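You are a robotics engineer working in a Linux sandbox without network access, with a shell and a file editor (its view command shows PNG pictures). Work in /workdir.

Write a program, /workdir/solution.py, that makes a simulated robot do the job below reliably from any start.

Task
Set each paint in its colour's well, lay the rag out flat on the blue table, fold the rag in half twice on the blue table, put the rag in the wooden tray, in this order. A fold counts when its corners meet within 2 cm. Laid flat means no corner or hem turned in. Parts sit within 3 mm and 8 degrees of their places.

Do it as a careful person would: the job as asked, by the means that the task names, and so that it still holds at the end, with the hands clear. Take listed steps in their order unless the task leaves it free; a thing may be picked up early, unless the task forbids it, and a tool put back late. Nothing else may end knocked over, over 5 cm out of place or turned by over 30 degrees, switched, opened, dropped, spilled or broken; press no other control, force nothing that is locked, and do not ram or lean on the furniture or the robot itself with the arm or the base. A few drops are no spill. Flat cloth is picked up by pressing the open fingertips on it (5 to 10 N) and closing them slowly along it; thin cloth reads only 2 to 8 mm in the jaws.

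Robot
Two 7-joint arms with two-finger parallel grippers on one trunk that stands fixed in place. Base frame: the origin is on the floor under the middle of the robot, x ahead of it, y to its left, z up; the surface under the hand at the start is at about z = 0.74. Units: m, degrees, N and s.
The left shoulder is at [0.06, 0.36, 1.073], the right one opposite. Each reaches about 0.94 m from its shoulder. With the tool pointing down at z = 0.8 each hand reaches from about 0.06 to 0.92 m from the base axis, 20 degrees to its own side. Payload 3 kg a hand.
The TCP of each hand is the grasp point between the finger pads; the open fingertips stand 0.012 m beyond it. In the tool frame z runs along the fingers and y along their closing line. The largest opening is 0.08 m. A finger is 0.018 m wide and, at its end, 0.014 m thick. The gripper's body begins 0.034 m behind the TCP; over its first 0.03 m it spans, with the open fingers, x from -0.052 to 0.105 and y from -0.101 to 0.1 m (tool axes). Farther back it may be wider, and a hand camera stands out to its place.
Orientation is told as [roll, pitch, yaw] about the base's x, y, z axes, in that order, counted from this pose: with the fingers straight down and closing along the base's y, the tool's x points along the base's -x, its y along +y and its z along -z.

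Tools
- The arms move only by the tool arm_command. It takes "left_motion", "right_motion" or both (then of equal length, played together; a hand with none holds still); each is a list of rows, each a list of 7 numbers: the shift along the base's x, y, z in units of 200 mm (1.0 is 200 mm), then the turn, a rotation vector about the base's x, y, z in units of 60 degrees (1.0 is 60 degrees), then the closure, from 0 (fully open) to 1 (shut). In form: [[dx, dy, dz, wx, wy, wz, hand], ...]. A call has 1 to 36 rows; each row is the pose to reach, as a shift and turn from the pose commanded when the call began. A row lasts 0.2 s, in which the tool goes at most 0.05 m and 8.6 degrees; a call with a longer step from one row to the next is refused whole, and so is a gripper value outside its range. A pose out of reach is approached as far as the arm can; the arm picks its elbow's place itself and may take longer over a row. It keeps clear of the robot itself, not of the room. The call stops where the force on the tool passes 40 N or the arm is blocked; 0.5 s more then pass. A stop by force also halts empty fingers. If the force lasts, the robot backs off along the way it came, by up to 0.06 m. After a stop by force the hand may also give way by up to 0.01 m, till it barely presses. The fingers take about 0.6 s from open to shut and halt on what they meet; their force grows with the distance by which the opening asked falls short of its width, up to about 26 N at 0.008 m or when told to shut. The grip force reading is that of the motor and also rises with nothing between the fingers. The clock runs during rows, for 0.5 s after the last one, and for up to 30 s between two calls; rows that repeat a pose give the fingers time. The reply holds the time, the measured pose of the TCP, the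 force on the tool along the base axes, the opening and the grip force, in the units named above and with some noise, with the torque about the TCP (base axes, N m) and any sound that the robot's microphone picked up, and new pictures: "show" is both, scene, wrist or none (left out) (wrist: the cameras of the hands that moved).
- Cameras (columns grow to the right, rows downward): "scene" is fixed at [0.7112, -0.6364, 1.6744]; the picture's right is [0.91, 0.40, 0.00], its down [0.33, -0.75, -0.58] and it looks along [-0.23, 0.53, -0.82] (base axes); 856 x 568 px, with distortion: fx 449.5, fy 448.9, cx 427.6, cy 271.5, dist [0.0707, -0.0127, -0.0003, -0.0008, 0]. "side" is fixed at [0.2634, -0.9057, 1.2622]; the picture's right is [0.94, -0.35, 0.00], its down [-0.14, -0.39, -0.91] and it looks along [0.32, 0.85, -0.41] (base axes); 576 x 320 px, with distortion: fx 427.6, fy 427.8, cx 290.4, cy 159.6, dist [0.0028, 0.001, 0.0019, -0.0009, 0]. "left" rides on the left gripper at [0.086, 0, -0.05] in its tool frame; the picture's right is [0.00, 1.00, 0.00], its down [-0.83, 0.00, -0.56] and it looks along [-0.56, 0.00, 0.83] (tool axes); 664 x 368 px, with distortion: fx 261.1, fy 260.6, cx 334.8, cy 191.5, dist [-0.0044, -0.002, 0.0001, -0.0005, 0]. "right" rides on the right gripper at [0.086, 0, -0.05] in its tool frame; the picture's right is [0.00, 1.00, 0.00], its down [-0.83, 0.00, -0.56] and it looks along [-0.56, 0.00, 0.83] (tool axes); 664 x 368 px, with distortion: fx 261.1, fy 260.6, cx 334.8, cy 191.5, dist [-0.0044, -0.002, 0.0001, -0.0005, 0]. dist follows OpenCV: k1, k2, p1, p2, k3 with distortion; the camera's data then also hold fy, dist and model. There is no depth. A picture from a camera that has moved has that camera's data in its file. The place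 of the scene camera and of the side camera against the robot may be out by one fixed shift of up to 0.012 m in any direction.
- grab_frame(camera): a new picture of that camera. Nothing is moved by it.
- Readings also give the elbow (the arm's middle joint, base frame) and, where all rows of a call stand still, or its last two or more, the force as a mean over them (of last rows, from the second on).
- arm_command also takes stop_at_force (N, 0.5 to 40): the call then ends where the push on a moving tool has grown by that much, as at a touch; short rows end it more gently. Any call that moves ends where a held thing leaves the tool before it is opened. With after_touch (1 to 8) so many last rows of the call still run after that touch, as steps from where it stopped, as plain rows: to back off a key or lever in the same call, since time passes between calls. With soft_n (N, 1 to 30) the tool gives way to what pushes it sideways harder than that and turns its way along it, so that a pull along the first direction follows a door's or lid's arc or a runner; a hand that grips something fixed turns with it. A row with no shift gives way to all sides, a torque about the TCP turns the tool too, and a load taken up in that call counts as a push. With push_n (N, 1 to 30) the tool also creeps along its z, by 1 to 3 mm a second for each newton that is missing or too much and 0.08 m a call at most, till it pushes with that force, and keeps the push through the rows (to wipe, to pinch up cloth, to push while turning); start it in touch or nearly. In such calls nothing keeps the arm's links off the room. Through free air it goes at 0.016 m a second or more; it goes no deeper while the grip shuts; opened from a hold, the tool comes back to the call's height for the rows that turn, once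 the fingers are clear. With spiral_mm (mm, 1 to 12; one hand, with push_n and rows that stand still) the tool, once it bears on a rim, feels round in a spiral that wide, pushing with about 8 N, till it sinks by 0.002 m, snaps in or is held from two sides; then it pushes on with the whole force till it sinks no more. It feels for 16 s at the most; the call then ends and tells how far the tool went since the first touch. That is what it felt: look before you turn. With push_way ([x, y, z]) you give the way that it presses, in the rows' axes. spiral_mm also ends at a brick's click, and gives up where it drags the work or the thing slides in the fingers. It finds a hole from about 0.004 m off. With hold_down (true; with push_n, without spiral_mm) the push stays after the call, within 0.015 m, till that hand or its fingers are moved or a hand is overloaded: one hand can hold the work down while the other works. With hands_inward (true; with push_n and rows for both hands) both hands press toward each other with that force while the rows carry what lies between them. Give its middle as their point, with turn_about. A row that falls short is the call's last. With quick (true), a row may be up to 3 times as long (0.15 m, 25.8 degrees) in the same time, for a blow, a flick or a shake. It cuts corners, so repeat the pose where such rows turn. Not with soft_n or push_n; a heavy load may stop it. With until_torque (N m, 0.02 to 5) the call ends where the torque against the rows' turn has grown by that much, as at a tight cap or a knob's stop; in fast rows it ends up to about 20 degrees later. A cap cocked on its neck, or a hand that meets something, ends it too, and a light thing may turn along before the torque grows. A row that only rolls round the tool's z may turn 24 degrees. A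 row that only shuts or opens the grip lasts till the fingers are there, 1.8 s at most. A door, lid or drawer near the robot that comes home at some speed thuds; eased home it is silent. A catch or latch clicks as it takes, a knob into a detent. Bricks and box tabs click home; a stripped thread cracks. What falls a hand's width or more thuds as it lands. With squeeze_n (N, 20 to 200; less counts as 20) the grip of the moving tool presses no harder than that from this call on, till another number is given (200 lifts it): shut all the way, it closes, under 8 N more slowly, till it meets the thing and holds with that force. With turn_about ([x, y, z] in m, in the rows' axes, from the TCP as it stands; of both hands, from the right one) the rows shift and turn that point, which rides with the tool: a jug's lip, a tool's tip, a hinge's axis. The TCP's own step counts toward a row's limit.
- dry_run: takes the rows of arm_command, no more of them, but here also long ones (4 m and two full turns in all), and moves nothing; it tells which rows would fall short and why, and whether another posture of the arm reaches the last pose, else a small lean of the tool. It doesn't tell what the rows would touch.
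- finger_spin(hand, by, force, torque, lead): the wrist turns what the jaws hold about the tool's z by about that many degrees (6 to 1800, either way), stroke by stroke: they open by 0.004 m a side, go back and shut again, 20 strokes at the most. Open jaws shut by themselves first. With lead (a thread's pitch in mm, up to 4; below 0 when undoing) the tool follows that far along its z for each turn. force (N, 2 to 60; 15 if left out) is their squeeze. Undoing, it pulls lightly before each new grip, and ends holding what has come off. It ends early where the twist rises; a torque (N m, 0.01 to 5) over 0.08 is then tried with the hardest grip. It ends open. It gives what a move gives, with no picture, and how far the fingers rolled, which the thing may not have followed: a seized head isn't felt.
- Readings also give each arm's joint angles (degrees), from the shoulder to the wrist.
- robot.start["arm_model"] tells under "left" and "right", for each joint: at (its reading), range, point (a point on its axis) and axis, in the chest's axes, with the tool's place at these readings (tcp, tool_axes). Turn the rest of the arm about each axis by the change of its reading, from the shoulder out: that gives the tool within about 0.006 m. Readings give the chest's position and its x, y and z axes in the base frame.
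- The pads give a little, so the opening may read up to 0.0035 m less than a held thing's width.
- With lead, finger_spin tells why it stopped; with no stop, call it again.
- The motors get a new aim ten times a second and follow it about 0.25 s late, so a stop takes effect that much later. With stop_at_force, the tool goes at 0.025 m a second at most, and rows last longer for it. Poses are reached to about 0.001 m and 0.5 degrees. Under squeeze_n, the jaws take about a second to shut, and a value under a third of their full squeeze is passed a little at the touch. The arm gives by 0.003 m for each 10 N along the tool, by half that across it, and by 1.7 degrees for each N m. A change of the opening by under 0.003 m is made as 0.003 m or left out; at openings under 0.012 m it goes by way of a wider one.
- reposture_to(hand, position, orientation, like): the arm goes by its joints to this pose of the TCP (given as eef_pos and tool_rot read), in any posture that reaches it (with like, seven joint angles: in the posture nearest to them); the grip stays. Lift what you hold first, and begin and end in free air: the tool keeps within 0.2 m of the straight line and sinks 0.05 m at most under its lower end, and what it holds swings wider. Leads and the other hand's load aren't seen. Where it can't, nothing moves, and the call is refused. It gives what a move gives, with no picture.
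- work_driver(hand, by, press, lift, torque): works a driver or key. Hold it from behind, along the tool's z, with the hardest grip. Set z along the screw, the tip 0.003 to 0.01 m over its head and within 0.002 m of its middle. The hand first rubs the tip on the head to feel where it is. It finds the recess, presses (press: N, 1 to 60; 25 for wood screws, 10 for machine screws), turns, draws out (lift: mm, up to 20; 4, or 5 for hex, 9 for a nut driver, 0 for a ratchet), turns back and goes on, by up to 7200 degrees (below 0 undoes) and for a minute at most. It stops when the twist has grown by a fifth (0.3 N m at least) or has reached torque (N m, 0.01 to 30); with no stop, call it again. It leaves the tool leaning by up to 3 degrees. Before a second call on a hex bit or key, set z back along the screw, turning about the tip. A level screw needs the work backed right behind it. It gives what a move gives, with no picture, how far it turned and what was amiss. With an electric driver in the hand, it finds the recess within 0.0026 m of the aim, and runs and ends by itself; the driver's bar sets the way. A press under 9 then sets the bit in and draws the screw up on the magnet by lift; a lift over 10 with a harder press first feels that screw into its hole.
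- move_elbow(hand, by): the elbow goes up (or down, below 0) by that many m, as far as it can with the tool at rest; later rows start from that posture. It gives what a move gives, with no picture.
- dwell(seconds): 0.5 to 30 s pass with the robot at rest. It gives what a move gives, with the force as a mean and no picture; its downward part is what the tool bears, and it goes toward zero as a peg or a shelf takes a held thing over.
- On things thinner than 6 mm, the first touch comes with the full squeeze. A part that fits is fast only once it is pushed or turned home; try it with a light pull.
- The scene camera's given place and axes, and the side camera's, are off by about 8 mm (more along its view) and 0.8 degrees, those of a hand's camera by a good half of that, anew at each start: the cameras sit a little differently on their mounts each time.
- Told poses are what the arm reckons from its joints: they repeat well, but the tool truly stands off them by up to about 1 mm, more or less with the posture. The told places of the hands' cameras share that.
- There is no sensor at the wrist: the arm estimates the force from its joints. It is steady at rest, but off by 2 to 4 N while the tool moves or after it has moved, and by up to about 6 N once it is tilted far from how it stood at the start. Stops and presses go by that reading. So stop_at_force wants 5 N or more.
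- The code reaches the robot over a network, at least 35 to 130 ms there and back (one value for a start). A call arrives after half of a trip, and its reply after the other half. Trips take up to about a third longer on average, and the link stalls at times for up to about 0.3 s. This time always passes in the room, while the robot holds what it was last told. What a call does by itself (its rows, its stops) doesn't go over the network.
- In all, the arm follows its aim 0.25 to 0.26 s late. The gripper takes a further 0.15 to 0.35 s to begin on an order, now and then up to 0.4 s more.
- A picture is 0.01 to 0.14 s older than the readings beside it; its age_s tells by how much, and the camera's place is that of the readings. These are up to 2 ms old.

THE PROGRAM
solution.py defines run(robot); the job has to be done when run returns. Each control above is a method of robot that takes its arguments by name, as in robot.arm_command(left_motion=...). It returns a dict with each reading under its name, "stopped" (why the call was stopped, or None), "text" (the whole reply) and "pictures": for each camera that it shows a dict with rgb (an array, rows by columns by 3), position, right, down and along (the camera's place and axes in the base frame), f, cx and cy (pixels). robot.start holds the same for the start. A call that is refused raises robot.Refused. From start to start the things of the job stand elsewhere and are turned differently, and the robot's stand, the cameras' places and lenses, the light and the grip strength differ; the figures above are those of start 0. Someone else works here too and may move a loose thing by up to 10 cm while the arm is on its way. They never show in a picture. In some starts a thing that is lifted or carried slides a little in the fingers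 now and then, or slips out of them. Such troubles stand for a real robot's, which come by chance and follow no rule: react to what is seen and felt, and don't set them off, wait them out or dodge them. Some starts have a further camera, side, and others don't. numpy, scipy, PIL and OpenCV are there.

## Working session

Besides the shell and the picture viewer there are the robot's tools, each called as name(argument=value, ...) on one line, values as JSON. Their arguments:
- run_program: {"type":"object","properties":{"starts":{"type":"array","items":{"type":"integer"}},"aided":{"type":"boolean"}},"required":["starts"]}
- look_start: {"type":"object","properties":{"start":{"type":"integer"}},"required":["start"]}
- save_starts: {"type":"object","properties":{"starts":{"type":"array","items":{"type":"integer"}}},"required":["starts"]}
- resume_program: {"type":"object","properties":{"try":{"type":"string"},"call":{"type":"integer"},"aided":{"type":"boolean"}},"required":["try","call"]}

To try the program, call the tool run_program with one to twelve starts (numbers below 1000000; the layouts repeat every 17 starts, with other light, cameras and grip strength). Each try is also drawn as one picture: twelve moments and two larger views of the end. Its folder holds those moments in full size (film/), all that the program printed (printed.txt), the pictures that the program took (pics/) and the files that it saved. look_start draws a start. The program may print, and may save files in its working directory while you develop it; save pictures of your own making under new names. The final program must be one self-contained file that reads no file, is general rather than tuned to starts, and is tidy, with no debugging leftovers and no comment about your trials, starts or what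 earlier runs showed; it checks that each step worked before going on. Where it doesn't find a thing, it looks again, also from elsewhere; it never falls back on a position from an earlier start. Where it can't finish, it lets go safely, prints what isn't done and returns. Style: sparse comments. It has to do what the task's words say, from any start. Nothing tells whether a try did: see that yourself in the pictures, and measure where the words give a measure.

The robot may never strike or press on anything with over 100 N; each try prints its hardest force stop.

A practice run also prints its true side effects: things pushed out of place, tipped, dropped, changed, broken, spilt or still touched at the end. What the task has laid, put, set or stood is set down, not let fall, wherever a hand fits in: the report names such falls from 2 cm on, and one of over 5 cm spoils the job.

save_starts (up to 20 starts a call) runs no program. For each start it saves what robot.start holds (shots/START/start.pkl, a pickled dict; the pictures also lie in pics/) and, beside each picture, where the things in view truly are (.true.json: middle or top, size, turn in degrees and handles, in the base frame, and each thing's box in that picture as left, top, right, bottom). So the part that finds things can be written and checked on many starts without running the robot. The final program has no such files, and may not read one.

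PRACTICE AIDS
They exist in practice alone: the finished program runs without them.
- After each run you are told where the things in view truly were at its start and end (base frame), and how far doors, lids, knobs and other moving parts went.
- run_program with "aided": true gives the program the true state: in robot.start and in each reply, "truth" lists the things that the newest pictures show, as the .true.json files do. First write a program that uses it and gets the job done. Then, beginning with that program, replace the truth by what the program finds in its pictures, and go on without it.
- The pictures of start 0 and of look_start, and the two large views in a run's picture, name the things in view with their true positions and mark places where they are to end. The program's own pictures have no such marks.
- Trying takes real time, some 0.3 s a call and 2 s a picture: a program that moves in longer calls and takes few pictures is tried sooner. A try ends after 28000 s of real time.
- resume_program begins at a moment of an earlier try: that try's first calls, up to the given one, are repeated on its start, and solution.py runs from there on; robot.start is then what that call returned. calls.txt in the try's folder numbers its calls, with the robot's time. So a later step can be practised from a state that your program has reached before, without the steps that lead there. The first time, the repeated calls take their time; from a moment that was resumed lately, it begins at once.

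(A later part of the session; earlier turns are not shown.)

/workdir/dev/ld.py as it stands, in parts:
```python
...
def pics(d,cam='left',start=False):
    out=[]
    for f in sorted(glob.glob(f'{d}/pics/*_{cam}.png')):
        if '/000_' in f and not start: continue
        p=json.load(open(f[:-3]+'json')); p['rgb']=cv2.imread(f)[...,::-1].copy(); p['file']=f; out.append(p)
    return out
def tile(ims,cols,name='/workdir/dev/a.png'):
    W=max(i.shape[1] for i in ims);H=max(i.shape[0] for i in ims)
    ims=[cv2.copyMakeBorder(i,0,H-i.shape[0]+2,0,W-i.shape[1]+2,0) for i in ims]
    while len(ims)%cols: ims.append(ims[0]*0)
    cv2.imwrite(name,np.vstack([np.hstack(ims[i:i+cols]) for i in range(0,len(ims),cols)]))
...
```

run_program(starts=[0,1,2,3,4,5,6,7,8,9,11,12], aided=true)

```text
start 0: the program ran to its end; ended at 94 s after 82 calls; force stops 0; side effects: none; picture: runs/033_start0/film.png
truly, at the start (base frame, m): enamel palette middle [0.623, 0.586, 0.745], turned 150.0 degrees; paint pan middle [0.438, 0.526, 0.751], turned -86.0 degrees; paint pan middle [0.444, 0.433, 0.751], turned -81.0 degrees; paint pan middle [0.431, 0.619, 0.751], turned -91.0 degrees; paint pan middle [0.434, 0.572, 0.751], turned -81.0 degrees; paint pan middle [0.441, 0.48, 0.751], turned -91.0 degrees; rag middle [0.567, 0.194, 0.751], its own corners [[0.426, 0.294, 0.741], [0.43, 0.12, 0.744], [0.711, 0.072, 0.741], [0.704, 0.285, 0.741]], 58% lying open; blue table top [0.695, 0.19, 0.74], turned 90.0 degrees; cloth tray top [0.554, -0.078, 0.745], turned -62.0 degrees; wooden tray middle [0.554, -0.078, 0.755], turned -62.0 degrees; grey paint tray middle [0.438, 0.526, 0.745], turned -86.0 degrees
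truly, at the end (base frame, m): enamel palette middle [0.623, 0.586, 0.745], turned 150.0 degrees; paint pan middle [0.693, 0.535, 0.752], turned -30.0 degrees; paint pan middle [0.655, 0.556, 0.752], turned -29.0 degrees; paint pan middle [0.618, 0.578, 0.752], turned -30.0 degrees; paint pan middle [0.582, 0.598, 0.755], turned -30.0 degrees; paint pan middle [0.543, 0.62, 0.752], turned -30.0 degrees; rag middle [0.567, 0.194, 0.751], its own corners [[0.426, 0.294, 0.741], [0.43, 0.12, 0.744], [0.711, 0.072, 0.741], [0.704, 0.285, 0.741]], 58% lying open; blue table top [0.695, 0.19, 0.74], turned 90.0 degrees; cloth tray top [0.554, -0.078, 0.745], turned -62.0 degrees; grey paint tray middle [0.438, 0.526, 0.745], turned -86.0 degrees

start 1: the program ran to its end; ended at 104 s after 82 calls; force stops 0; side effects: none; picture: runs/033_start1/film.png
truly, at the start (base frame, m): enamel palette middle [0.578, 0.441, 0.745], turned -78.0 degrees; paint pan middle [0.404, 0.49, 0.751], turned -69.0 degrees; paint pan middle [0.437, 0.404, 0.751], turned -64.0 degrees; paint pan middle [0.371, 0.577, 0.751], turned -74.0 degrees; paint pan middle [0.387, 0.534, 0.751], turned -64.0 degrees; paint pan middle [0.421, 0.447, 0.751], turned -74.0 degrees; rag middle [0.517, 0.194, 0.751], its own corners [[0.376, 0.294, 0.741], [0.38, 0.12, 0.744], [0.659, 0.072, 0.741], [0.654, 0.285, 0.741]], 57% lying open; blue table top [0.645, 0.19, 0.74], turned 90.0 degrees; cloth tray top [0.501, -0.035, 0.745], turned -96.0 degrees; wooden tray middle [0.501, -0.035, 0.755], turned -96.0 degrees; grey paint tray middle [0.404, 0.49, 0.745], turned -69.0 degrees
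truly, at the end (base frame, m): enamel palette middle [0.578, 0.441, 0.745], turned -78.0 degrees; paint pan middle [0.569, 0.527, 0.752], turned -77.0 degrees; paint pan middle [0.579, 0.485, 0.752], turned -78.0 degrees; paint pan middle [0.588, 0.443, 0.752], turned -77.0 degrees; paint pan middle [0.597, 0.4, 0.752], turned -77.0 degrees; paint pan middle [0.606, 0.358, 0.752], turned -77.0 degrees; rag middle [0.517, 0.194, 0.751], its own corners [[0.376, 0.294, 0.741], [0.38, 0.12, 0.744], [0.659, 0.072, 0.741], [0.654, 0.285, 0.741]], 57% lying open; blue table top [0.645, 0.19, 0.74], turned 90.0 degrees; cloth tray top [0.501, -0.035, 0.745], turned -96.0 degrees; grey paint tray middle [0.404, 0.49, 0.745], turned -69.0 degrees

start 2: the program ran to its end; ended at 99 s after 82 calls; force stops 0; side effects: none; picture: runs/033_start2/film.png
truly, at the start (base frame, m): enamel palette middle [0.778, 0.439, 0.745], turned 165.0 degrees; paint pan middle [0.573, 0.366, 0.751], turned -85.0 degrees; paint pan middle [0.582, 0.273, 0.751], turned -80.0 degrees; paint pan middle [0.564, 0.458, 0.751], turned -90.0 degrees; paint pan middle [0.569, 0.412, 0.751], turned -80.0 degrees; paint pan middle [0.577, 0.32, 0.751], turned -90.0 degrees; rag middle [0.717, 0.095, 0.752], its own corners [[0.575, 0.195, 0.741], [0.58, 0.019, 0.744], [0.859, -0.027, 0.741], [0.854, 0.186, 0.741]], 57% lying open; blue table top [0.845, 0.09, 0.74], turned 90.0 degrees; cloth tray top [0.777, -0.135, 0.745], turned -116.0 degrees; grey paint tray middle [0.573, 0.366, 0.745], turned -85.0 degrees; wooden tray middle [0.777, -0.135, 0.755], turned -116.0 degrees
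truly, at the end (base frame, m): enamel palette middle [0.777, 0.439, 0.745], turned 165.0 degrees; paint pan middle [0.857, 0.407, 0.752], turned -16.0 degrees; paint pan middle [0.815, 0.419, 0.752], turned -15.0 degrees; paint pan middle [0.774, 0.429, 0.752], turned -15.0 degrees; paint pan middle [0.733, 0.441, 0.752], turned -15.0 degrees; paint pan middle [0.691, 0.452, 0.752], turned -16.0 degrees; rag middle [0.717, 0.095, 0.752], its own corners [[0.575, 0.195, 0.741], [0.58, 0.019, 0.744], [0.859, -0.027, 0.741], [0.854, 0.186, 0.741]], 57% lying open; blue table top [0.845, 0.09, 0.74], turned 90.0 degrees; cloth tray top [0.777, -0.135, 0.745], turned -116.0 degrees; grey paint tray middle [0.573, 0.366, 0.745], turned -85.0 degrees

start 3: the program ran to its end; ended at 202 s after 164 calls; force stops 0; side effects: none; picture: runs/033_start3/film.png
truly, at the start (base frame, m): enamel palette middle [0.725, 0.496, 0.745], turned 147.0 degrees; paint pan middle [0.518, 0.484, 0.751], turned -90.0 degrees; paint pan middle [0.518, 0.391, 0.751], turned -85.0 degrees; paint pan middle [0.518, 0.577, 0.751], turned -95.0 degrees; paint pan middle [0.518, 0.53, 0.751], turned -85.0 degrees; paint pan middle [0.518, 0.438, 0.751], turned -95.0 degrees; rag middle [0.667, 0.194, 0.75], its own corners [[0.526, 0.294, 0.741], [0.529, 0.12, 0.744], [0.814, 0.073, 0.741], [0.804, 0.285, 0.741]], 59% lying open; blue table top [0.795, 0.19, 0.74], turned 90.0 degrees; cloth tray top [0.716, -0.063, 0.745], turned -87.0 degrees; wooden tray middle [0.716, -0.063, 0.755], turned -87.0 degrees; grey paint tray middle [0.518, 0.484, 0.745], turned -90.0 degrees
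truly, at the end (base frame, m): enamel palette middle [0.725, 0.496, 0.745], turned 148.0 degrees; paint pan middle [0.792, 0.442, 0.752], turned -33.0 degrees; paint pan middle [0.756, 0.465, 0.752], turned -33.0 degrees; paint pan middle [0.719, 0.488, 0.752], turned -32.0 degrees; paint pan middle [0.683, 0.511, 0.752], turned -32.0 degrees; paint pan middle [0.649, 0.533, 0.755], turned -32.0 degrees; rag middle [0.667, 0.194, 0.75], its own corners [[0.526, 0.294, 0.741], [0.529, 0.12, 0.744], [0.814, 0.073, 0.741], [0.804, 0.285, 0.741]], 59% lying open; blue table top [0.795, 0.19, 0.74], turned 90.0 degrees; cloth tray top [0.716, -0.063, 0.745], turned -87.0 degrees; grey paint tray middle [0.518, 0.484, 0.745], turned -90.0 degrees
trouble not in their wells: green

start 4: the program ran to its end; ended at 111 s after 84 calls; force stops 0; side effects: none; picture: runs/033_start4/film.png
truly, at the start (base frame, m): enamel palette middle [0.721, 0.623, 0.745], turned 96.0 degrees; paint pan middle [0.531, 0.595, 0.751], turned -88.0 degrees; paint pan middle [0.535, 0.502, 0.751], turned -83.0 degrees; paint pan middle [0.527, 0.688, 0.751], turned -93.0 degrees; paint pan middle [0.529, 0.641, 0.751], turned -83.0 degrees; paint pan middle [0.533, 0.548, 0.751], turned -93.0 degrees; rag middle [0.667, 0.294, 0.75], its own corners [[0.526, 0.394, 0.741], [0.529, 0.22, 0.744], [0.814, 0.173, 0.741], [0.804, 0.385, 0.741]], 59% lying open; blue table top [0.795, 0.29, 0.74], turned 90.0 degrees; cloth tray top [0.633, 0.043, 0.745], turned -120.0 degrees; wooden tray middle [0.633, 0.043, 0.755], turned -120.0 degrees; grey paint tray middle [0.531, 0.595, 0.745], turned -88.0 degrees
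truly, at the end (base frame, m): enamel palette middle [0.721, 0.623, 0.745], turned 96.0 degrees; paint pan middle [0.72, 0.536, 0.752], turned -85.0 degrees; paint pan middle [0.715, 0.58, 0.752], turned -84.0 degrees; paint pan middle [0.711, 0.622, 0.752], turned -84.0 degrees; paint pan middle [0.706, 0.665, 0.752], turned -84.0 degrees; paint pan middle [0.702, 0.707, 0.752], turned -84.0 degrees; rag middle [0.667, 0.294, 0.75], its own corners [[0.526, 0.394, 0.741], [0.529, 0.22, 0.744], [0.814, 0.173, 0.741], [0.804, 0.385, 0.741]], 59% lying open; blue table top [0.795, 0.29, 0.74], turned 90.0 degrees; cloth tray top [0.633, 0.043, 0.745], turned -120.0 degrees; grey paint tray middle [0.531, 0.595, 0.745], turned -88.0 degrees

start 5: the program ran to its end; ended at 100 s after 82 calls; force stops 0; side effects: none; picture: runs/033_start5/film.png
truly, at the start (base frame, m): enamel palette middle [0.686, 0.438, 0.745], turned 100.0 degrees; paint pan middle [0.531, 0.524, 0.751], turned -98.0 degrees; paint pan middle [0.518, 0.432, 0.751], turned -93.0 degrees; paint pan middle [0.544, 0.616, 0.751], turned -103.0 degrees; paint pan middle [0.537, 0.57, 0.751], turned -93.0 degrees; paint pan middle [0.525, 0.478, 0.751], turned -103.0 degrees; rag middle [0.667, 0.194, 0.75], its own corners [[0.525, 0.294, 0.741], [0.529, 0.12, 0.744], [0.814, 0.073, 0.741], [0.804, 0.286, 0.741]], 59% lying open; blue table top [0.795, 0.19, 0.74], turned 90.0 degrees; cloth tray top [0.665, -0.062, 0.745], turned -94.0 degrees; wooden tray middle [0.665, -0.062, 0.755], turned -94.0 degrees; grey paint tray middle [0.531, 0.524, 0.745], turned -98.0 degrees
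truly, at the end (base frame, m): enamel palette middle [0.685, 0.438, 0.745], turned 101.0 degrees; paint pan middle [0.691, 0.352, 0.752], turned -79.0 degrees; paint pan middle [0.684, 0.393, 0.752], turned -79.0 degrees; paint pan middle [0.675, 0.436, 0.752], turned -78.0 degrees; paint pan middle [0.667, 0.478, 0.752], turned -78.0 degrees; paint pan middle [0.66, 0.521, 0.752], turned -80.0 degrees; rag middle [0.667, 0.194, 0.75], its own corners [[0.525, 0.294, 0.741], [0.529, 0.12, 0.744], [0.814, 0.073, 0.741], [0.804, 0.286, 0.741]], 59% lying open; blue table top [0.795, 0.19, 0.74], turned 90.0 degrees; cloth tray top [0.665, -0.062, 0.745], turned -94.0 degrees; grey paint tray middle [0.531, 0.524, 0.745], turned -98.0 degrees

start 6: the program ran to its end; ended at 143 s after 108 calls; force stops 0; side effects: none; picture: runs/033_start6/film.png
truly, at the start (base frame, m): enamel palette middle [0.499, 0.372, 0.745], turned 59.0 degrees; paint pan middle [0.314, 0.455, 0.751], turned -86.0 degrees; paint pan middle [0.321, 0.362, 0.751], turned -81.0 degrees; paint pan middle [0.307, 0.547, 0.751], turned -91.0 degrees; paint pan middle [0.31, 0.501, 0.751], turned -81.0 degrees; paint pan middle [0.317, 0.408, 0.751], turned -91.0 degrees; rag middle [0.467, 0.144, 0.75], its own corners [[0.326, 0.244, 0.741], [0.329, 0.07, 0.744], [0.614, 0.023, 0.741], [0.604, 0.235, 0.741]], 59% lying open; blue table top [0.595, 0.14, 0.74], turned 90.0 degrees; cloth tray top [0.512, -0.154, 0.745], turned -74.0 degrees; wooden tray middle [0.512, -0.154, 0.755], turned -74.0 degrees; grey paint tray middle [0.314, 0.455, 0.745], turned -86.0 degrees
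truly, at the end (base frame, m): enamel palette middle [0.499, 0.371, 0.745], turned 59.0 degrees; paint pan middle [0.446, 0.302, 0.752], turned -121.0 degrees; paint pan middle [0.468, 0.339, 0.752], turned -121.0 degrees; paint pan middle [0.489, 0.375, 0.755], turned -122.0 degrees; paint pan middle [0.512, 0.413, 0.752], turned -122.0 degrees; paint pan middle [0.534, 0.45, 0.752], turned -122.0 degrees; rag middle [0.467, 0.144, 0.75], its own corners [[0.326, 0.244, 0.741], [0.329, 0.07, 0.744], [0.614, 0.023, 0.741], [0.604, 0.235, 0.741]], 59% lying open; blue table top [0.595, 0.14, 0.74], turned 90.0 degrees; cloth tray top [0.512, -0.154, 0.745], turned -74.0 degrees; grey paint tray middle [0.314, 0.455, 0.745], turned -86.0 degrees

start 7: the program ran to its end; ended at 104 s after 86 calls; force stops 0; side effects: none; picture: runs/033_start7/film.png
truly, at the start (base frame, m): enamel palette middle [0.63, 0.363, 0.745], turned -29.0 degrees; paint pan middle [0.429, 0.368, 0.751], turned -81.0 degrees; paint pan middle [0.444, 0.276, 0.751], turned -76.0 degrees; paint pan middle [0.414, 0.459, 0.751], turned -86.0 degrees; paint pan middle [0.422, 0.413, 0.751], turned -76.0 degrees; paint pan middle [0.437, 0.322, 0.751], turned -86.0 degrees; rag middle [0.567, 0.094, 0.751], its own corners [[0.426, 0.194, 0.741], [0.43, 0.019, 0.744], [0.714, -0.027, 0.741], [0.704, 0.186, 0.741]], 58% lying open; blue table top [0.695, 0.09, 0.74], turned 90.0 degrees; cloth tray top [0.587, -0.158, 0.745], turned -114.0 degrees; grey paint tray middle [0.429, 0.368, 0.745], turned -81.0 degrees; wooden tray middle [0.587, -0.158, 0.755], turned -114.0 degrees
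truly, at the end (base frame, m): enamel palette middle [0.63, 0.363, 0.745], turned -29.0 degrees; paint pan middle [0.56, 0.414, 0.752], turned -29.0 degrees; paint pan middle [0.597, 0.393, 0.752], turned -29.0 degrees; paint pan middle [0.635, 0.372, 0.752], turned -29.0 degrees; paint pan middle [0.672, 0.351, 0.752], turned -30.0 degrees; paint pan middle [0.709, 0.33, 0.752], turned -30.0 degrees; rag middle [0.567, 0.094, 0.75], its own corners [[0.426, 0.194, 0.741], [0.43, 0.019, 0.744], [0.714, -0.027, 0.741], [0.704, 0.186, 0.741]], 59% lying open; blue table top [0.695, 0.09, 0.74], turned 90.0 degrees; cloth tray top [0.587, -0.158, 0.745], turned -114.0 degrees; grey paint tray middle [0.429, 0.368, 0.745], turned -81.0 degrees

start 8: the program ran to its end; ended at 94 s after 82 calls; force stops 0; side effects: none; picture: runs/033_start8/film.png
truly, at the start (base frame, m): enamel palette middle [0.585, 0.395, 0.745], turned -96.0 degrees; paint pan middle [0.461, 0.417, 0.751], turned -96.0 degrees; paint pan middle [0.45, 0.324, 0.751], turned -91.0 degrees; paint pan middle [0.471, 0.509, 0.751], turned -101.0 degrees; paint pan middle [0.466, 0.463, 0.751], turned -91.0 degrees; paint pan middle [0.456, 0.37, 0.751], turned -101.0 degrees; rag middle [0.567, 0.145, 0.752], its own corners [[0.426, 0.244, 0.741], [0.43, 0.07, 0.744], [0.705, 0.035, 0.769], [0.703, 0.236, 0.741]], 55% lying open; blue table top [0.695, 0.14, 0.74], turned 90.0 degrees; cloth tray top [0.582, -0.078, 0.745], turned -81.0 degrees; wooden tray middle [0.582, -0.078, 0.755], turned -81.0 degrees; grey paint tray middle [0.461, 0.417, 0.745], turned -96.0 degrees
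truly, at the end (base frame, m): enamel palette middle [0.585, 0.395, 0.745], turned -96.0 degrees; paint pan middle [0.604, 0.477, 0.755], turned -97.0 degrees; paint pan middle [0.6, 0.437, 0.752], turned -96.0 degrees; paint pan middle [0.595, 0.395, 0.752], turned -96.0 degrees; paint pan middle [0.59, 0.352, 0.752], turned -97.0 degrees; paint pan middle [0.585, 0.309, 0.752], turned -97.0 degrees; rag middle [0.567, 0.145, 0.752], its own corners [[0.426, 0.244, 0.741], [0.43, 0.07, 0.744], [0.705, 0.035, 0.769], [0.703, 0.236, 0.741]], 55% lying open; blue table top [0.695, 0.14, 0.74], turned 90.0 degrees; cloth tray top [0.582, -0.078, 0.745], turned -81.0 degrees; grey paint tray middle [0.461, 0.417, 0.745], turned -96.0 degrees; green parts tray middle [0.675, 0.36, 0.395], turned -90.0 degrees

start 9: the program ran to its end; ended at 97 s after 82 calls; force stops 0; side effects: none; picture: runs/033_start9/film.png
truly, at the start (base frame, m): enamel palette middle [0.653, 0.397, 0.745], turned -96.0 degrees; paint pan middle [0.494, 0.487, 0.751], turned -103.0 degrees; paint pan middle [0.473, 0.396, 0.751], turned -98.0 degrees; paint pan middle [0.516, 0.577, 0.751], turned -108.0 degrees; paint pan middle [0.505, 0.532, 0.751], turned -98.0 degrees; paint pan middle [0.484, 0.441, 0.751], turned -108.0 degrees; rag middle [0.617, 0.144, 0.75], its own corners [[0.476, 0.244, 0.741], [0.479, 0.07, 0.744], [0.764, 0.023, 0.741], [0.754, 0.235, 0.741]], 59% lying open; blue table top [0.745, 0.14, 0.74], turned 90.0 degrees; cloth tray top [0.62, -0.118, 0.745], turned -122.0 degrees; wooden tray middle [0.62, -0.118, 0.755], turned -122.0 degrees; grey paint tray middle [0.494, 0.487, 0.745], turned -103.0 degrees
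truly, at the end (base frame, m): enamel palette middle [0.653, 0.397, 0.745], turned -96.0 degrees; paint pan middle [0.672, 0.481, 0.752], turned -95.0 degrees; paint pan middle [0.668, 0.439, 0.752], turned -96.0 degrees; paint pan middle [0.664, 0.396, 0.752], turned -96.0 degrees; paint pan middle [0.659, 0.353, 0.752], turned -96.0 degrees; paint pan middle [0.655, 0.31, 0.752], turned -95.0 degrees; rag middle [0.617, 0.144, 0.75], its own corners [[0.476, 0.244, 0.741], [0.479, 0.07, 0.744], [0.764, 0.023, 0.741], [0.754, 0.235, 0.741]], 59% lying open; blue table top [0.745, 0.14, 0.74], turned 90.0 degrees; cloth tray top [0.62, -0.118, 0.745], turned -122.0 degrees; grey paint tray middle [0.494, 0.487, 0.745], turned -103.0 degrees

start 11: the program ran to its end; ended at 101 s after 82 calls; force stops 0; side effects: none; picture: runs/033_start11/film.png
truly, at the start (base frame, m): enamel palette middle [0.632, 0.472, 0.745], turned -14.0 degrees; paint pan middle [0.429, 0.47, 0.751], turned -98.0 degrees; paint pan middle [0.416, 0.378, 0.751], turned -93.0 degrees; paint pan middle [0.442, 0.562, 0.751], turned -103.0 degrees; paint pan middle [0.435, 0.516, 0.751], turned -93.0 degrees; paint pan middle [0.423, 0.424, 0.751], turned -103.0 degrees; rag middle [0.567, 0.144, 0.75], its own corners [[0.425, 0.244, 0.741], [0.429, 0.07, 0.744], [0.714, 0.023, 0.741], [0.704, 0.236, 0.741]], 59% lying open; blue table top [0.695, 0.14, 0.74], turned 90.0 degrees; cloth tray top [0.485, -0.171, 0.745], turned -91.0 degrees; wooden tray middle [0.485, -0.171, 0.755], turned -91.0 degrees; grey paint tray middle [0.429, 0.47, 0.745], turned -98.0 degrees
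truly, at the end (base frame, m): enamel palette middle [0.631, 0.472, 0.745], turned -14.0 degrees; paint pan middle [0.55, 0.502, 0.752], turned -15.0 degrees; paint pan middle [0.592, 0.491, 0.752], turned -13.0 degrees; paint pan middle [0.634, 0.481, 0.752], turned -14.0 degrees; paint pan middle [0.675, 0.471, 0.752], turned -14.0 degrees; paint pan middle [0.717, 0.461, 0.752], turned 167.0 degrees; rag middle [0.567, 0.144, 0.75], its own corners [[0.425, 0.244, 0.741], [0.429, 0.07, 0.744], [0.714, 0.023, 0.741], [0.704, 0.236, 0.741]], 59% lying open; blue table top [0.695, 0.14, 0.74], turned 90.0 degrees; cloth tray top [0.485, -0.171, 0.745], turned -91.0 degrees; grey paint tray middle [0.429, 0.47, 0.745], turned -98.0 degrees

start 12: the program ran to its end; ended at 102 s after 82 calls; force stops 0; side effects: none; picture: runs/033_start12/film.png
truly, at the start (base frame, m): enamel palette middle [0.667, 0.545, 0.745], turned -101.0 degrees; paint pan middle [0.533, 0.552, 0.751], turned -87.0 degrees; paint pan middle [0.538, 0.459, 0.751], turned -82.0 degrees; paint pan middle [0.528, 0.645, 0.751], turned -92.0 degrees; paint pan middle [0.53, 0.598, 0.751], turned -82.0 degrees; paint pan middle [0.535, 0.505, 0.751], turned -92.0 degrees; rag middle [0.667, 0.244, 0.75], its own corners [[0.525, 0.344, 0.741], [0.529, 0.17, 0.744], [0.814, 0.123, 0.741], [0.804, 0.336, 0.741]], 59% lying open; blue table top [0.795, 0.24, 0.74], turned 90.0 degrees; cloth tray top [0.75, -0.062, 0.745], turned -97.0 degrees; grey paint tray middle [0.533, 0.552, 0.745], turned -87.0 degrees; wooden tray middle [0.75, -0.062, 0.755], turned -97.0 degrees
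truly, at the end (base frame, m): enamel palette middle [0.667, 0.545, 0.745], turned -101.0 degrees; paint pan middle [0.694, 0.627, 0.752], turned -100.0 degrees; paint pan middle [0.686, 0.585, 0.752], turned -101.0 degrees; paint pan middle [0.677, 0.543, 0.752], turned -102.0 degrees; paint pan middle [0.669, 0.501, 0.752], turned -101.0 degrees; paint pan middle [0.66, 0.459, 0.752], turned -102.0 degrees; rag middle [0.667, 0.244, 0.75], its own corners [[0.525, 0.344, 0.741], [0.529, 0.17, 0.744], [0.814, 0.123, 0.741], [0.804, 0.336, 0.741]], 59% lying open; blue table top [0.795, 0.24, 0.74], turned 90.0 degrees; cloth tray top [0.75, -0.062, 0.745], turned -97.0 degrees; grey paint tray middle [0.533, 0.552, 0.745], turned -87.0 degrees
```

```bash
cd /workdir; for s in 0 3 6 8 1 2; do echo "== $s"; grep -E "^(calib|well|seat|check)" runs/033_start$s/log.txt | sed 's/array//g; s/np.float64//g' | awk '/^well/{w=$0;next} /^seat/{sub(/well \[[^]]*\]/,"",w); printf "%s | seat %.4f\n", substr(w,1,42), $2; next} {print}' | head -14; done
```

```text
== 0
calib [ 0.002  -0.0017 -0.002  -0.0044  0.0067  0.006 ] 0.00024189466077001454
 offset [-0.0004  0.0004] -1.3137102479049 | seat 0.0057
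 offset [-0.0015  0.0011] 0.17130655622145 | seat 0.0013
 offset [-0.0003  0.0004] -0.0965611966304 | seat 0.0048
 offset [-0.0022  0.0015] 0.04968704667749 | seat 0.0077
 offset [-0.0003  0.0001] 1.18733519508680 | seat 0.0052
check {'red': ([ 0.2, -0.5]), 'yellow': ([ 1. , -0.5]), 'green': ([-0.3, -0.2]), 'blue': ([-0.3, -0.3]), 'purple': ([-0.2,  0.1])}
== 3
calib [-0.0001 -0.0029  0.0159  0.0061  0.0041 -0.001 ] 0.0005383789206614864
 offset [-0.0005  0.0004] -1.8921447400289 | seat 0.0051
 offset [-0.0001 -0.0001] -0.9696370901969 | seat 0.0050
 offset [ 0.0002 -0.0001] -0.4885952358470 | seat 0.0044
 offset [ 0.0007 -0.0003] 0.11105346905429 | seat 0.0012
check {'red': ([ 0.6, -0.1]), 'yellow': ([ 0.3, -0.4]), 'blue': ([-0.3,  0.6]), 'purple': ([-0.4,  0.5])}
check {'red': ([ 0.4, -0.1]), 'yellow': ([-0.2, -0.4]), 'purple': ([-0.3,  0.4])}
 offset [0. 0.] 0.0 | seat 0.0100
check {'red': ([ 0.6, -0.1]), 'yellow': ([ 0.3, -0.3]), 'blue': ([-0.2,  0.5]), 'purple': ([-0.3,  0.5])}
check {'red': ([ 0.4, -0.1]), 'yellow': ([-0.1, -0.2]), 'purple': ([-0.2,  0.4])}
check {'red': ([ 0.6, -0.2]), 'yellow': ([ 0.3, -0.5]), 'blue': ([-0.1,  0.6]), 'purple': ([-0.3,  0.5])}
check {'red': ([ 0.3, -0.1]), 'yellow': ([-0. , -0.3]), 'purple': ([-0.3,  0.3])}
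check {'red': ([ 0.6, -0. ]), 'yellow': ([ 0.3, -0.3]), 'blue': ([-0.2,  0.6]), 'purple': ([-0.4,  0.6])}
check {'red': ([ 0.4, -0.1]), 'yellow': ([-0.1, -0.3]), 'purple': ([-0.3,  0.3])}
== 6
calib [-0.0033 -0.0038 -0.0064 -0.0104 -0.0038 -0.0002] 0.0004989201901302365
 offset [-0.0006  0.0002] 1.05722320361550 | seat 0.0055
 offset [0. 0.] 2.842170943040401e-14 | seat 0.0038
 offset [-0.0005  0.0007] 0.77956127831313 | seat 0.0009
 offset [0.0002 0.    ] 1.382595425528251 | seat 0.0009
check {'red': ([-0.2,  0.3]), 'yellow': ([ 0. , -0.2]), 'green': ([0.1, 0.5]), 'blue': ([-0.1,  0.2])}
check {'red': ([-0.1,  0.3]), 'yellow': ([-0.2, -0.4]), 'green': ([0.2, 0.4]), 'blue': ([-0.1,  0.3])}
 offset [0. 0.] 0.0 | seat 0.0093
check {'red': ([-0.4,  0.3]), 'yellow': ([-0.1, -0.3]), 'green': ([0.1, 0.6]), 'blue': ([-0.2,  0.4]), 'purple': ([-0.7, -0.2])}
== 8
calib [ 0.0011 -0.0007 -0.0044  0.0007 -0.0061  0.013 ] 0.0002439170333070895
 offset [-0.      0.0008] -1.5410200397754 | seat 0.0010
 offset [0.0004 0.0019] -1.196003600001915 | seat 0.0071
 offset [0.0003 0.0002] 0.5583551458759075 | seat 0.0011
 offset [0. 0.] 0.0 | seat 0.0012
 offset [0. 0.] 0.0 | seat 0.0053
check {'red': ([0.3, 0.6]), 'yellow': ([0.5, 0.5]), 'green': ([ 0.1, -0.8]), 'blue': ([ 0. , -0.1]), 'purple': ([-0.3,  0.5])}
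== 1
calib [ 0.0005 -0.0042 -0.0007  0.0023  0.0053  0.009 ] 0.0002750052479361553
 offset [-0.     -0.0001] 0.19318473785870 | seat 0.0011
 offset [-0.     -0.0007] -0.8910087537446 | seat 0.0050
 offset [-0.  0.] -0.5304568187285099 | seat 0.0014
 offset [0. 0.] 0.0 | seat 0.0014
 offset [ 0.0003 -0.0005] -1.0922651069875 | seat 0.0010
check {'red': ([ 0.3, -0.1]), 'yellow': ([-0.6,  0.5]), 'green': ([-0.5, -0.7]), 'blue': ([ 0. , -0.8]), 'purple': ([ 0. , -0.1])}
== 2
calib [ 0.0033  0.0029  0.012   0.     -0.0026 -0.0082] 0.00026642132808420984
 offset [-0.0003  0.0006] -0.6035138323229 | seat 0.0009
 offset [-0.0004  0.0008] 0.72668706721373 | seat 0.0007
 offset [0.0007 0.0004] -0.209215420434077 | seat 0.0008
 offset [ 0.0004 -0.0002] 0.63010322015173 | seat 0.0043
 offset [-0.0004  0.0002] 1.18788812707742 | seat 0.0050
check {'red': ([0.3, 0.2]), 'yellow': ([ 0.7, -0.2]), 'green': ([-0.9,  0.1]), 'blue': ([-0.2,  0.2]), 'purple': ([ 0.1, -0. ])}
```

```bash
cd /workdir && grep -n "" runs/033_start0/log.txt | sed -n '/pan green/,/pan blue/p' | cut -c1-260 | sed 's/np.float64//g'
```

```text
81:pan green (array([0.4413, 0.4798]), 178.8052951148033, (0.04056207693811064), (0.02499351808754055), (1.0024571152086115)) 267.7768952143657 329.9292228123022 0
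82:#40 t=47.6 (1s) 2 
83:    l [0.4417, 0.4806, 0.7812] [-0.1, -0.2, -91.2] F=[1.6, -1.4, 2.4] gap=0.0621 gf=0.1 q=[-30, 17, 9, 154, -14, 10, -98]
84:#41 t=48.8 (2s) 1 stop_at_force=8
85:    l [0.441, 0.4798, 0.7644] [-0.1, -0.2, -91.1] F=[0.3, 1.2, 0.4] gap=0.0621 gf=0.0 q=[-28, 20, 6, 153, -16, 8, -97]
86:#42 t=50.4 (1s) 1 
87:    l [0.441, 0.4799, 0.7643] [-0.1, -0.2, -91.1] F=[0.3, 1.2, 0.3] gap=0.0474 gf=0.1 q=[-28, 20, 6, 153, -16, 8, -97]
88:#43 t=51.9 (2s) 3 squeeze_n=24
89:    l [0.441, 0.4798, 0.7643] [-0.1, -0.2, -91.1] F=[-0.1, 0.4, 0.4] gap=0.0432 gf=25.9 q=[-28, 20, 6, 153, -16, 8, -97]
90:#44 pic left
91:held (array([0.442 , 0.4803]), 175.48592178914603, (0.039335391689245595), (0.025635701340981826), (0.9980956249041661)) [0.441  0.4798 0.7643]
92:#45 t=52.9 (1s) 2 
93:    l [0.441, 0.48, 0.7916] [-0.2, -0.2, -91.1] F=[-2.1, -1.4, -0.8] gap=0.0432 gf=26.4 q=[-32, 14, 11, 154, -13, 12, -99]
94:#46 t=55.2 (5s) 9 
95:    l [0.5448, 0.6213, 0.793] [0.1, 0.5, -29.9] F=[0.0, 2.4, 0.8] gap=0.0432 gf=25.8 q=[-26, 28, -2, 126, 1, 26, -58]
96:#47 pic left
97:over {('swatch', 'red'): (array([0.674 , 0.5895]), 150.67155481716813, (0.02652602626427057), (0.014178112680516435), (1.010824594109934)), ('swatch', 'green'): (array([0.5629, 0.6541]), 150.36828203575556, (0.0279472
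98:well [0.5435 0.6207] offset [-0.0003  0.0004] -0.09656119663043228
99:#48 t=56.5 (2s) 3 
100:    l [0.5439, 0.62, 0.775] [0.2, -0.2, -29.9] F=[0.4, -0.4, 0.3] gap=0.0432 gf=25.6 q=[-27, 31, -1, 126, 1, 23, -59]
101:#49 t=57.6 (2s) 1 stop_at_force=6
102:    l [0.5435, 0.6199, 0.7691] [0.1, -0.2, -29.9] F=[-1.6, 0.6, 0.5] gap=0.0432 gf=25.8 q=[-27, 32, -1, 126, 1, 22, -59]
103:    STOP stopped in row 1 (left hand): the force on the tool changed by as much as was asked; the commanded pose now lies on the row's line, as far along as the tool got
104:seat 0.0048000000000000265
105:#50 t=58.8 (1s) 2 
106:    l [0.5436, 0.6198, 0.7693] [0.2, -0.2, -29.9] F=[-0.9, -0.2, 0.3] gap=0.0563 gf=0.1 q=[-27, 32, -1, 126, 1, 22, -59]
107:#51 t=59.7 (2s) 2 
108:    l [0.544, 0.6204, 0.8001] [0.2, -0.2, -29.9] F=[0.8, 0.2, 2.1] gap=0.0563 gf=0.0 q=[-27, 27, -1, 127, 1, 26, -59]
109:#52 t=61.8 (2s) 8 
110:    l [0.4344, 0.5719, 0.8002] [-0.1, 0.2, -81.4] F=[1.1, 0.8, 1.2] gap=0.0624 gf=0.1 q=[-40, 15, 8, 150, -9, 16, -104]
111:#53 pic left
112:pan blue (array([0.4346, 0.5723]), -171.20691818694772, (0.04033674660228289), (0.024608126437914886), (1.0010862651036534)) -81.16065827001952 329.8502290937469 0
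```

```bash
cd /workdir && grep -E "^(held|over)" runs/033_start0/log.txt | sed 's/np.float64//g' | python -c "
import sys,re
for l in sys.stdin:
    if l.startswith('over'): print('over',[m[:120] for m in re.findall(r\"\('pan', '\w+'\): \(array.*?\)\)\",l)][-1:])
    else: print(l[:150].strip())
" | sed -E 's/([0-9]\.[0-9]{4})[0-9]+/\1/g'; python -c "
from dev.ld import *
P=pics('runs/033_start0')
print(len(P))
tile([p['rgb'][...,::-1] for p in P[7:19]],3)
"
```

```text
held (array([0.4456, 0.4341]), -175.3333, (0.0389), (0.0249), (0.9924)) [0.4448 0.4334 0.7654]
over ["('pan', 'red'): (array([0.6534, 0.5564]), 58.6672, (0.0397), (0.0246), (0.9989"]
held (array([0.4395, 0.527 ]), 175.7868, (0.0384), (0.0249), (0.9974)) [0.438  0.5256 0.7646]
over ["('pan', 'yellow'): (array([0.6904, 0.5362]), 60.0598, (0.0396), (0.0249), (0.9996"]
held (array([0.442 , 0.4803]), 175.4859, (0.0393), (0.0256), (0.9980)) [0.441  0.4798 0.7643]
over ["('pan', 'green'): (array([0.5445, 0.6217]), 59.8326, (0.0397), (0.0251), (0.9963"]
held (array([0.4361, 0.5734]), 179.2808, (0.0379), (0.0244), (0.9875)) [0.4346 0.5723 0.7649]
over ["('pan', 'blue'): (array([0.5782, 0.5997]), 59.8999, (0.0390), (0.0249), (0.9936"]
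held None [0.4306 0.6184 0.7648]
over ["('pan', 'purple'): (array([0.6168, 0.5759]), 60.8646, (0.0397), (0.0256), (0.9925"]
20
```

View /workdir/dev/a.png

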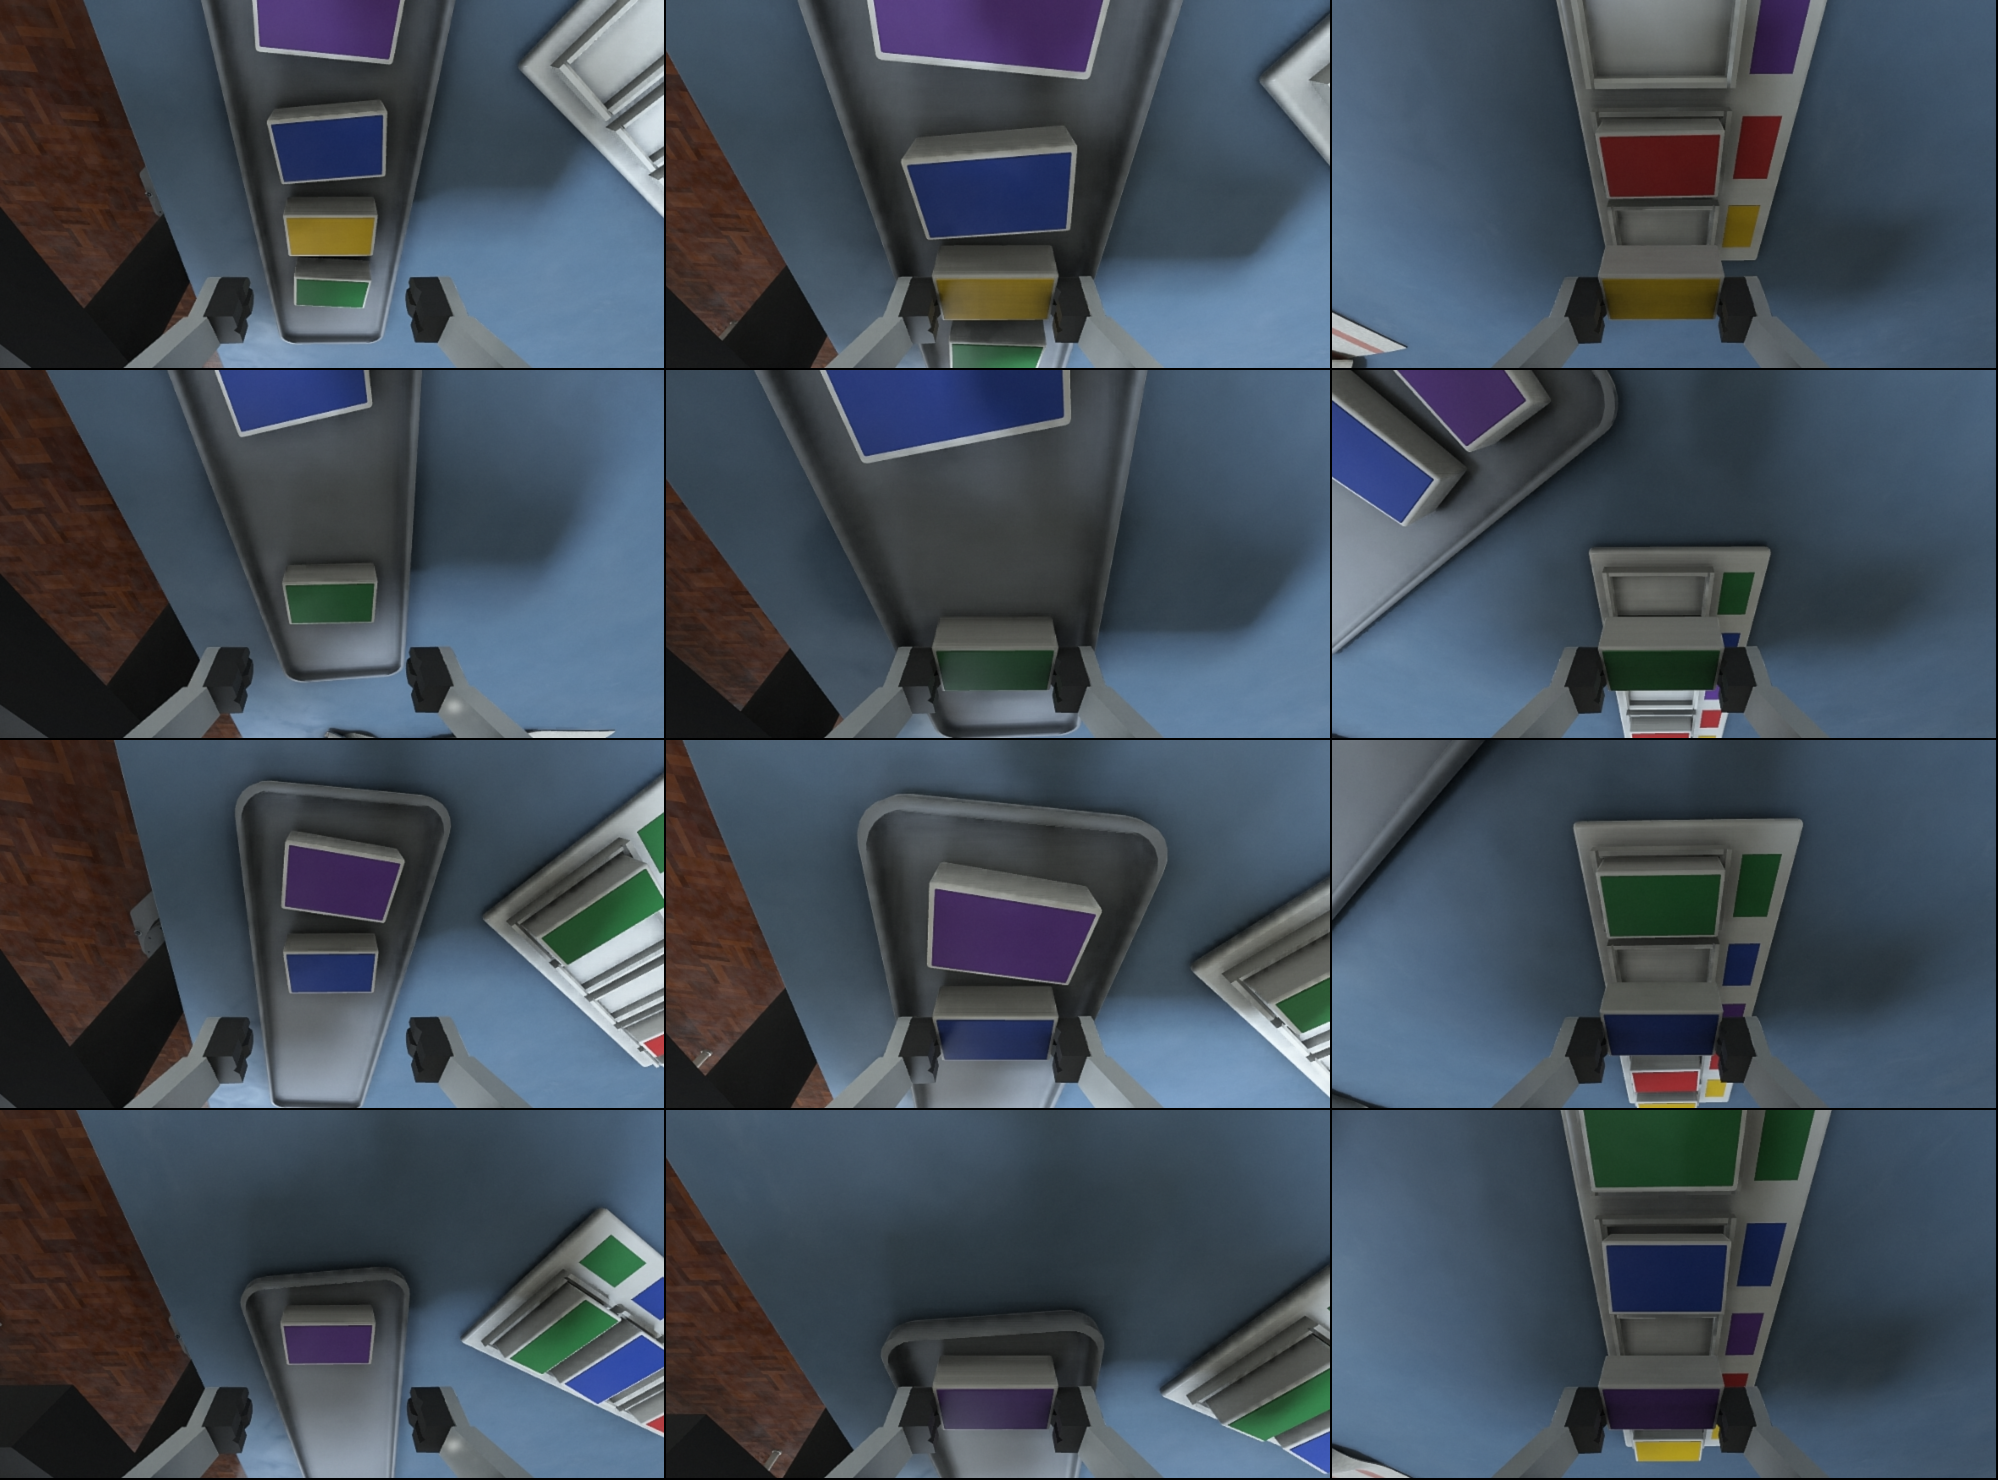

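```bash
cd /workdir && sed -n '/pan green/,/pan blue/p' runs/033_start3/log.txt | head -24| cut -c1-200 | sed 's/np.float64//g'; echo; sed -n '/pan purple/,$p' runs/033_start6/log.txt | head -60 | cut -c1-200 | sed 's/np.float64//g' | grep -v "^#"; cat runs/033_start6/printed.txt
```

```text
pan green (array([0.5189, 0.4377]), 175.49491244091385, (0.04092880539237063), (0.02493263617352692), (1.0000460439372107)) 263.9048969219414 327.54008834498325 0
#40 t=49.5 (1s) 2 
    l [0.5184, 0.4379, 0.7822] [-0.4, 0.1, -94.3] F=[0.6, 0.2, 1.9] gap=0.0624 gf=0.0 q=[-23, 22, 11, 142, -14, 17, -93]
#41 t=50.8 (3s) 1 stop_at_force=8
    l [0.5196, 0.4378, 0.7642] [0.0, -0.3, -94.7] F=[0.2, 0.3, -0.9] gap=0.0624 gf=0.2 q=[-22, 25, 10, 141, -16, 14, -93]
#42 t=52.1 (1s) 1 
    l [0.5196, 0.4379, 0.7641] [0.0, -0.3, -94.7] F=[0.0, 0.1, -0.9] gap=0.0472 gf=0.1 q=[-22, 25, 10, 141, -16, 14, -93]
#43 t=53.9 (2s) 3 squeeze_n=24
    l [0.5195, 0.4379, 0.7642] [0.0, -0.3, -94.7] F=[-0.1, 0.0, -1.0] gap=0.0432 gf=23.8 q=[-22, 25, 10, 141, -16, 14, -93]
#44 pic left
held None [0.5195 0.4379 0.7642]
#45 t=54.9 (1s) 2 
    l [0.5195, 0.4377, 0.7914] [0.0, -0.3, -94.7] F=[1.0, 2.0, -0.8] gap=0.0442 gf=0.3 q=[-24, 21, 12, 142, -13, 18, -95]
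#46 t=56.8 (4s) 9 
    l [0.6154, 0.5091, 0.7925] [0.2, 0.2, -48.0] F=[1.5, -1.3, 1.1] gap=0.0304 gf=0.1 q=[-18, 31, 2, 121, -3, 28, -61]
    STOP stopped in row 7 (left hand): the held thing left the tool; the commanded pose is now the measured one
#47 pic left
over {('swatch', 'green'): (array([0.6691, 0.5661]), 148.0201481521277, (0.028095044151929982), (0.015005793589837972), (1.002494296511341)), ('swatch', 'blue'): (array([
#48 t=58.2 (2s) 2 
    l [0.6153, 0.5093, 0.7925] [0.2, 0.2, -48.0] F=[1.5, -1.5, 0.9] gap=0.0564 gf=0.1 q=[-18, 31, 2, 121, -3, 28, -61]
#49 t=59.2 (1s) 2 
    l [0.6152, 0.5093, 0.8001] [0.2, 0.2, -48.0] F=[0.4, -1.6, 0.3] gap=0.0564 gf=0.0 q=[-18, 30, 2, 121, -3, 28, -61]
#50 t=61.0 (2s) 6 
    l [0.5188, 0.5302, 0.8] [0.0, 0.2, -85.3] F=[2.3, -0.6, 0.8] gap=0.0604 gf=0.2 q=[-31, 21, 10, 138, -10, 21, -98]

pan purple (array([0.307 , 0.5466]), 178.87383139763944, (0.03987049871945397), (0.024288925793619992), (0.9988728090735111)) 87.37353764302492 58.87624479768511 0
    l [0.3068, 0.5467, 0.7818] [0.2, 0.2, 88.9] F=[-0.7, -2.9, 0.6] gap=0.0614 gf=0.1 q=[-124, -44, 111, 161, 89, 41, -6]
    l [0.3072, 0.5461, 0.764] [-0.1, -0.2, 88.8] F=[1.4, -3.3, 1.3] gap=0.0614 gf=0.0 q=[-127, -46, 116, 159, 94, 40, -9]
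    l [0.3069, 0.5463, 0.7643] [-0.1, -0.1, 88.9] F=[1.3, -3.3, 1.0] gap=0.0474 gf=0.1 q=[-127, -46, 116, 159, 94, 40, -9]
    l [0.3069, 0.5463, 0.7642] [-0.1, -0.1, 88.9] F=[1.5, -3.6, 1.2] gap=0.0432 gf=23.0 q=[-127, -46, 116, 159, 94, 40, -9]
held (array([0.3068, 0.5463]), 178.51842087625496, (0.039411340288797315), (0.025083682207462984), (1.0031645996959409)) [0.3069 0.5463 0.7642]
    l [0.3068, 0.5463, 0.7921] [-0.1, -0.1, 88.9] F=[0.8, -1.4, -0.7] gap=0.0432 gf=23.2 q=[-121, -43, 108, 162, 87, 40, -5]
    l [0.4763, 0.3878, 0.7919] [0.5, 0.0, 60.8] F=[-0.3, -1.8, -1.4] gap=0.0304 gf=0.1 q=[-106, -45, 114, 145, 75, 42, 7]
    STOP stopped in row 9 (left hand): the held thing left the tool; the commanded pose is now the measured one
over {('swatch', 'red'): (array([0.5001, 0.3191]), 58.57693487983376, (0.027727187119264064), (0.014719323598429182), (1.003147464461793)), ('swatch', 'blue'): (array([0.
    l [0.4764, 0.3876, 0.792] [0.5, -0.1, 60.8] F=[-0.2, -1.7, -1.3] gap=0.0563 gf=0.1 q=[-106, -45, 114, 145, 75, 42, 7]
    l [0.4764, 0.3876, 0.7996] [0.5, 0.0, 60.8] F=[0.4, -2.0, -1.6] gap=0.0563 gf=0.1 q=[-105, -44, 113, 145, 73, 42, 8]
    l [0.5581, 0.3342, 0.831] [0.2, 34.1, -30.9] F=[-1.5, -0.5, 1.2] gap=0.08 gf=0.0 q=[-120, -50, 123, 112, 26, 73, -44]
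check {'red': array([-0.2,  0.3]), 'yellow': array([ 0. , -0.2]), 'green': array([0.1, 0.5]), 'blue': array([-0.1,  0.2])}
    l [0.4713, 0.3107, 0.8704] [-0.2, 33.7, -121.5] F=[1.4, -1.8, 0.7] gap=0.08 gf=0.0 q=[-75, -30, 96, 159, -14, 13, -85]
check {'red': array([-0.1,  0.3]), 'yellow': array([-0.2, -0.4]), 'green': array([0.2, 0.4]), 'blue': array([-0.1,  0.3])}
    l [0.3064, 0.5463, 0.8] [-0.2, 0.2, 89.1] F=[-0.1, -1.4, 0.5] gap=0.0621 gf=0.0 q=[-128, -25, 110, 164, 74, 25, 1]
    l [0.3773, 0.5472, 0.9106] [0.4, 33.9, 0.0] F=[-0.2, -1.8, -0.9] gap=0.0781 gf=0.2 q=[-121, -23, 97, 140, 7, 68, -34]
    l [0.312, 0.4821, 0.9107] [-0.2, 34.0, -83.2] F=[1.0, -1.3, -1.8] gap=0.0781 gf=0.0 q=[26, -37, -42, 174, -71, 63, -42]
    TEXT left hand out of reach, approached as far as the arm can: row 11 (row 11: the arm would meet the robot's body; short by 0.007 m and 7.0 degrees)
    l [0.5922, 0.356, 0.9098] [-0.3, 34.2, -0.2] F=[-2.0, -0.3, -0.9] gap=0.0781 gf=0.2 q=[32, 35, -37, 100, 17, 87, -12]
    l [0.4528, 0.414, 0.8003] [0.0, 0.0, 61.9] F=[0.5, -3.9, -1.1] gap=0.0611 gf=0.1 q=[45, 19, -44, 153, 44, 18, 22]
pan purple (array([0.4517, 0.4114]), 161.1564338940638, (0.039233734596522345), (0.023658492823453413), (1.0009254055216203)) 61.59648861138743 58.87725825207715 0
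    l [0.4524, 0.4113, 0.782] [-0.1, 0.0, 70.8] F=[0.3, -1.9, 0.0] gap=0.0611 gf=0.0 q=[43, 23, -40, 151, 54, 18, 24]
    l [0.4516, 0.4113, 0.7641] [0.2, -0.2, 71.2] F=[-1.1, -2.3, 0.1] gap=0.0611 gf=0.0 q=[40, 26, -35, 149, 59, 17, 21]
    l [0.4516, 0.4114, 0.7642] [0.2, -0.2, 71.2] F=[-1.3, -2.2, 0.2] gap=0.0477 gf=2.2 q=[40, 26, -35, 149, 59, 17, 21]
    l [0.4515, 0.4114, 0.7644] [0.2, -0.2, 71.2] F=[-1.1, -2.1, 0.1] gap=0.0458 gf=23.3 q=[40, 26, -35, 149, 59, 17, 21]
held (array([0.4519, 0.4108]), 169.29302651203218, (0.0381153094876148), (0.02369024049283309), (1.0017045609260642)) [0.4515 0.4114 0.7644]
    l [0.4514, 0.4114, 0.7919] [0.3, -0.2, 71.2] F=[-0.8, -1.8, -0.9] gap=0.0458 gf=23.0 q=[46, 21, -43, 152, 50, 19, 28]
```

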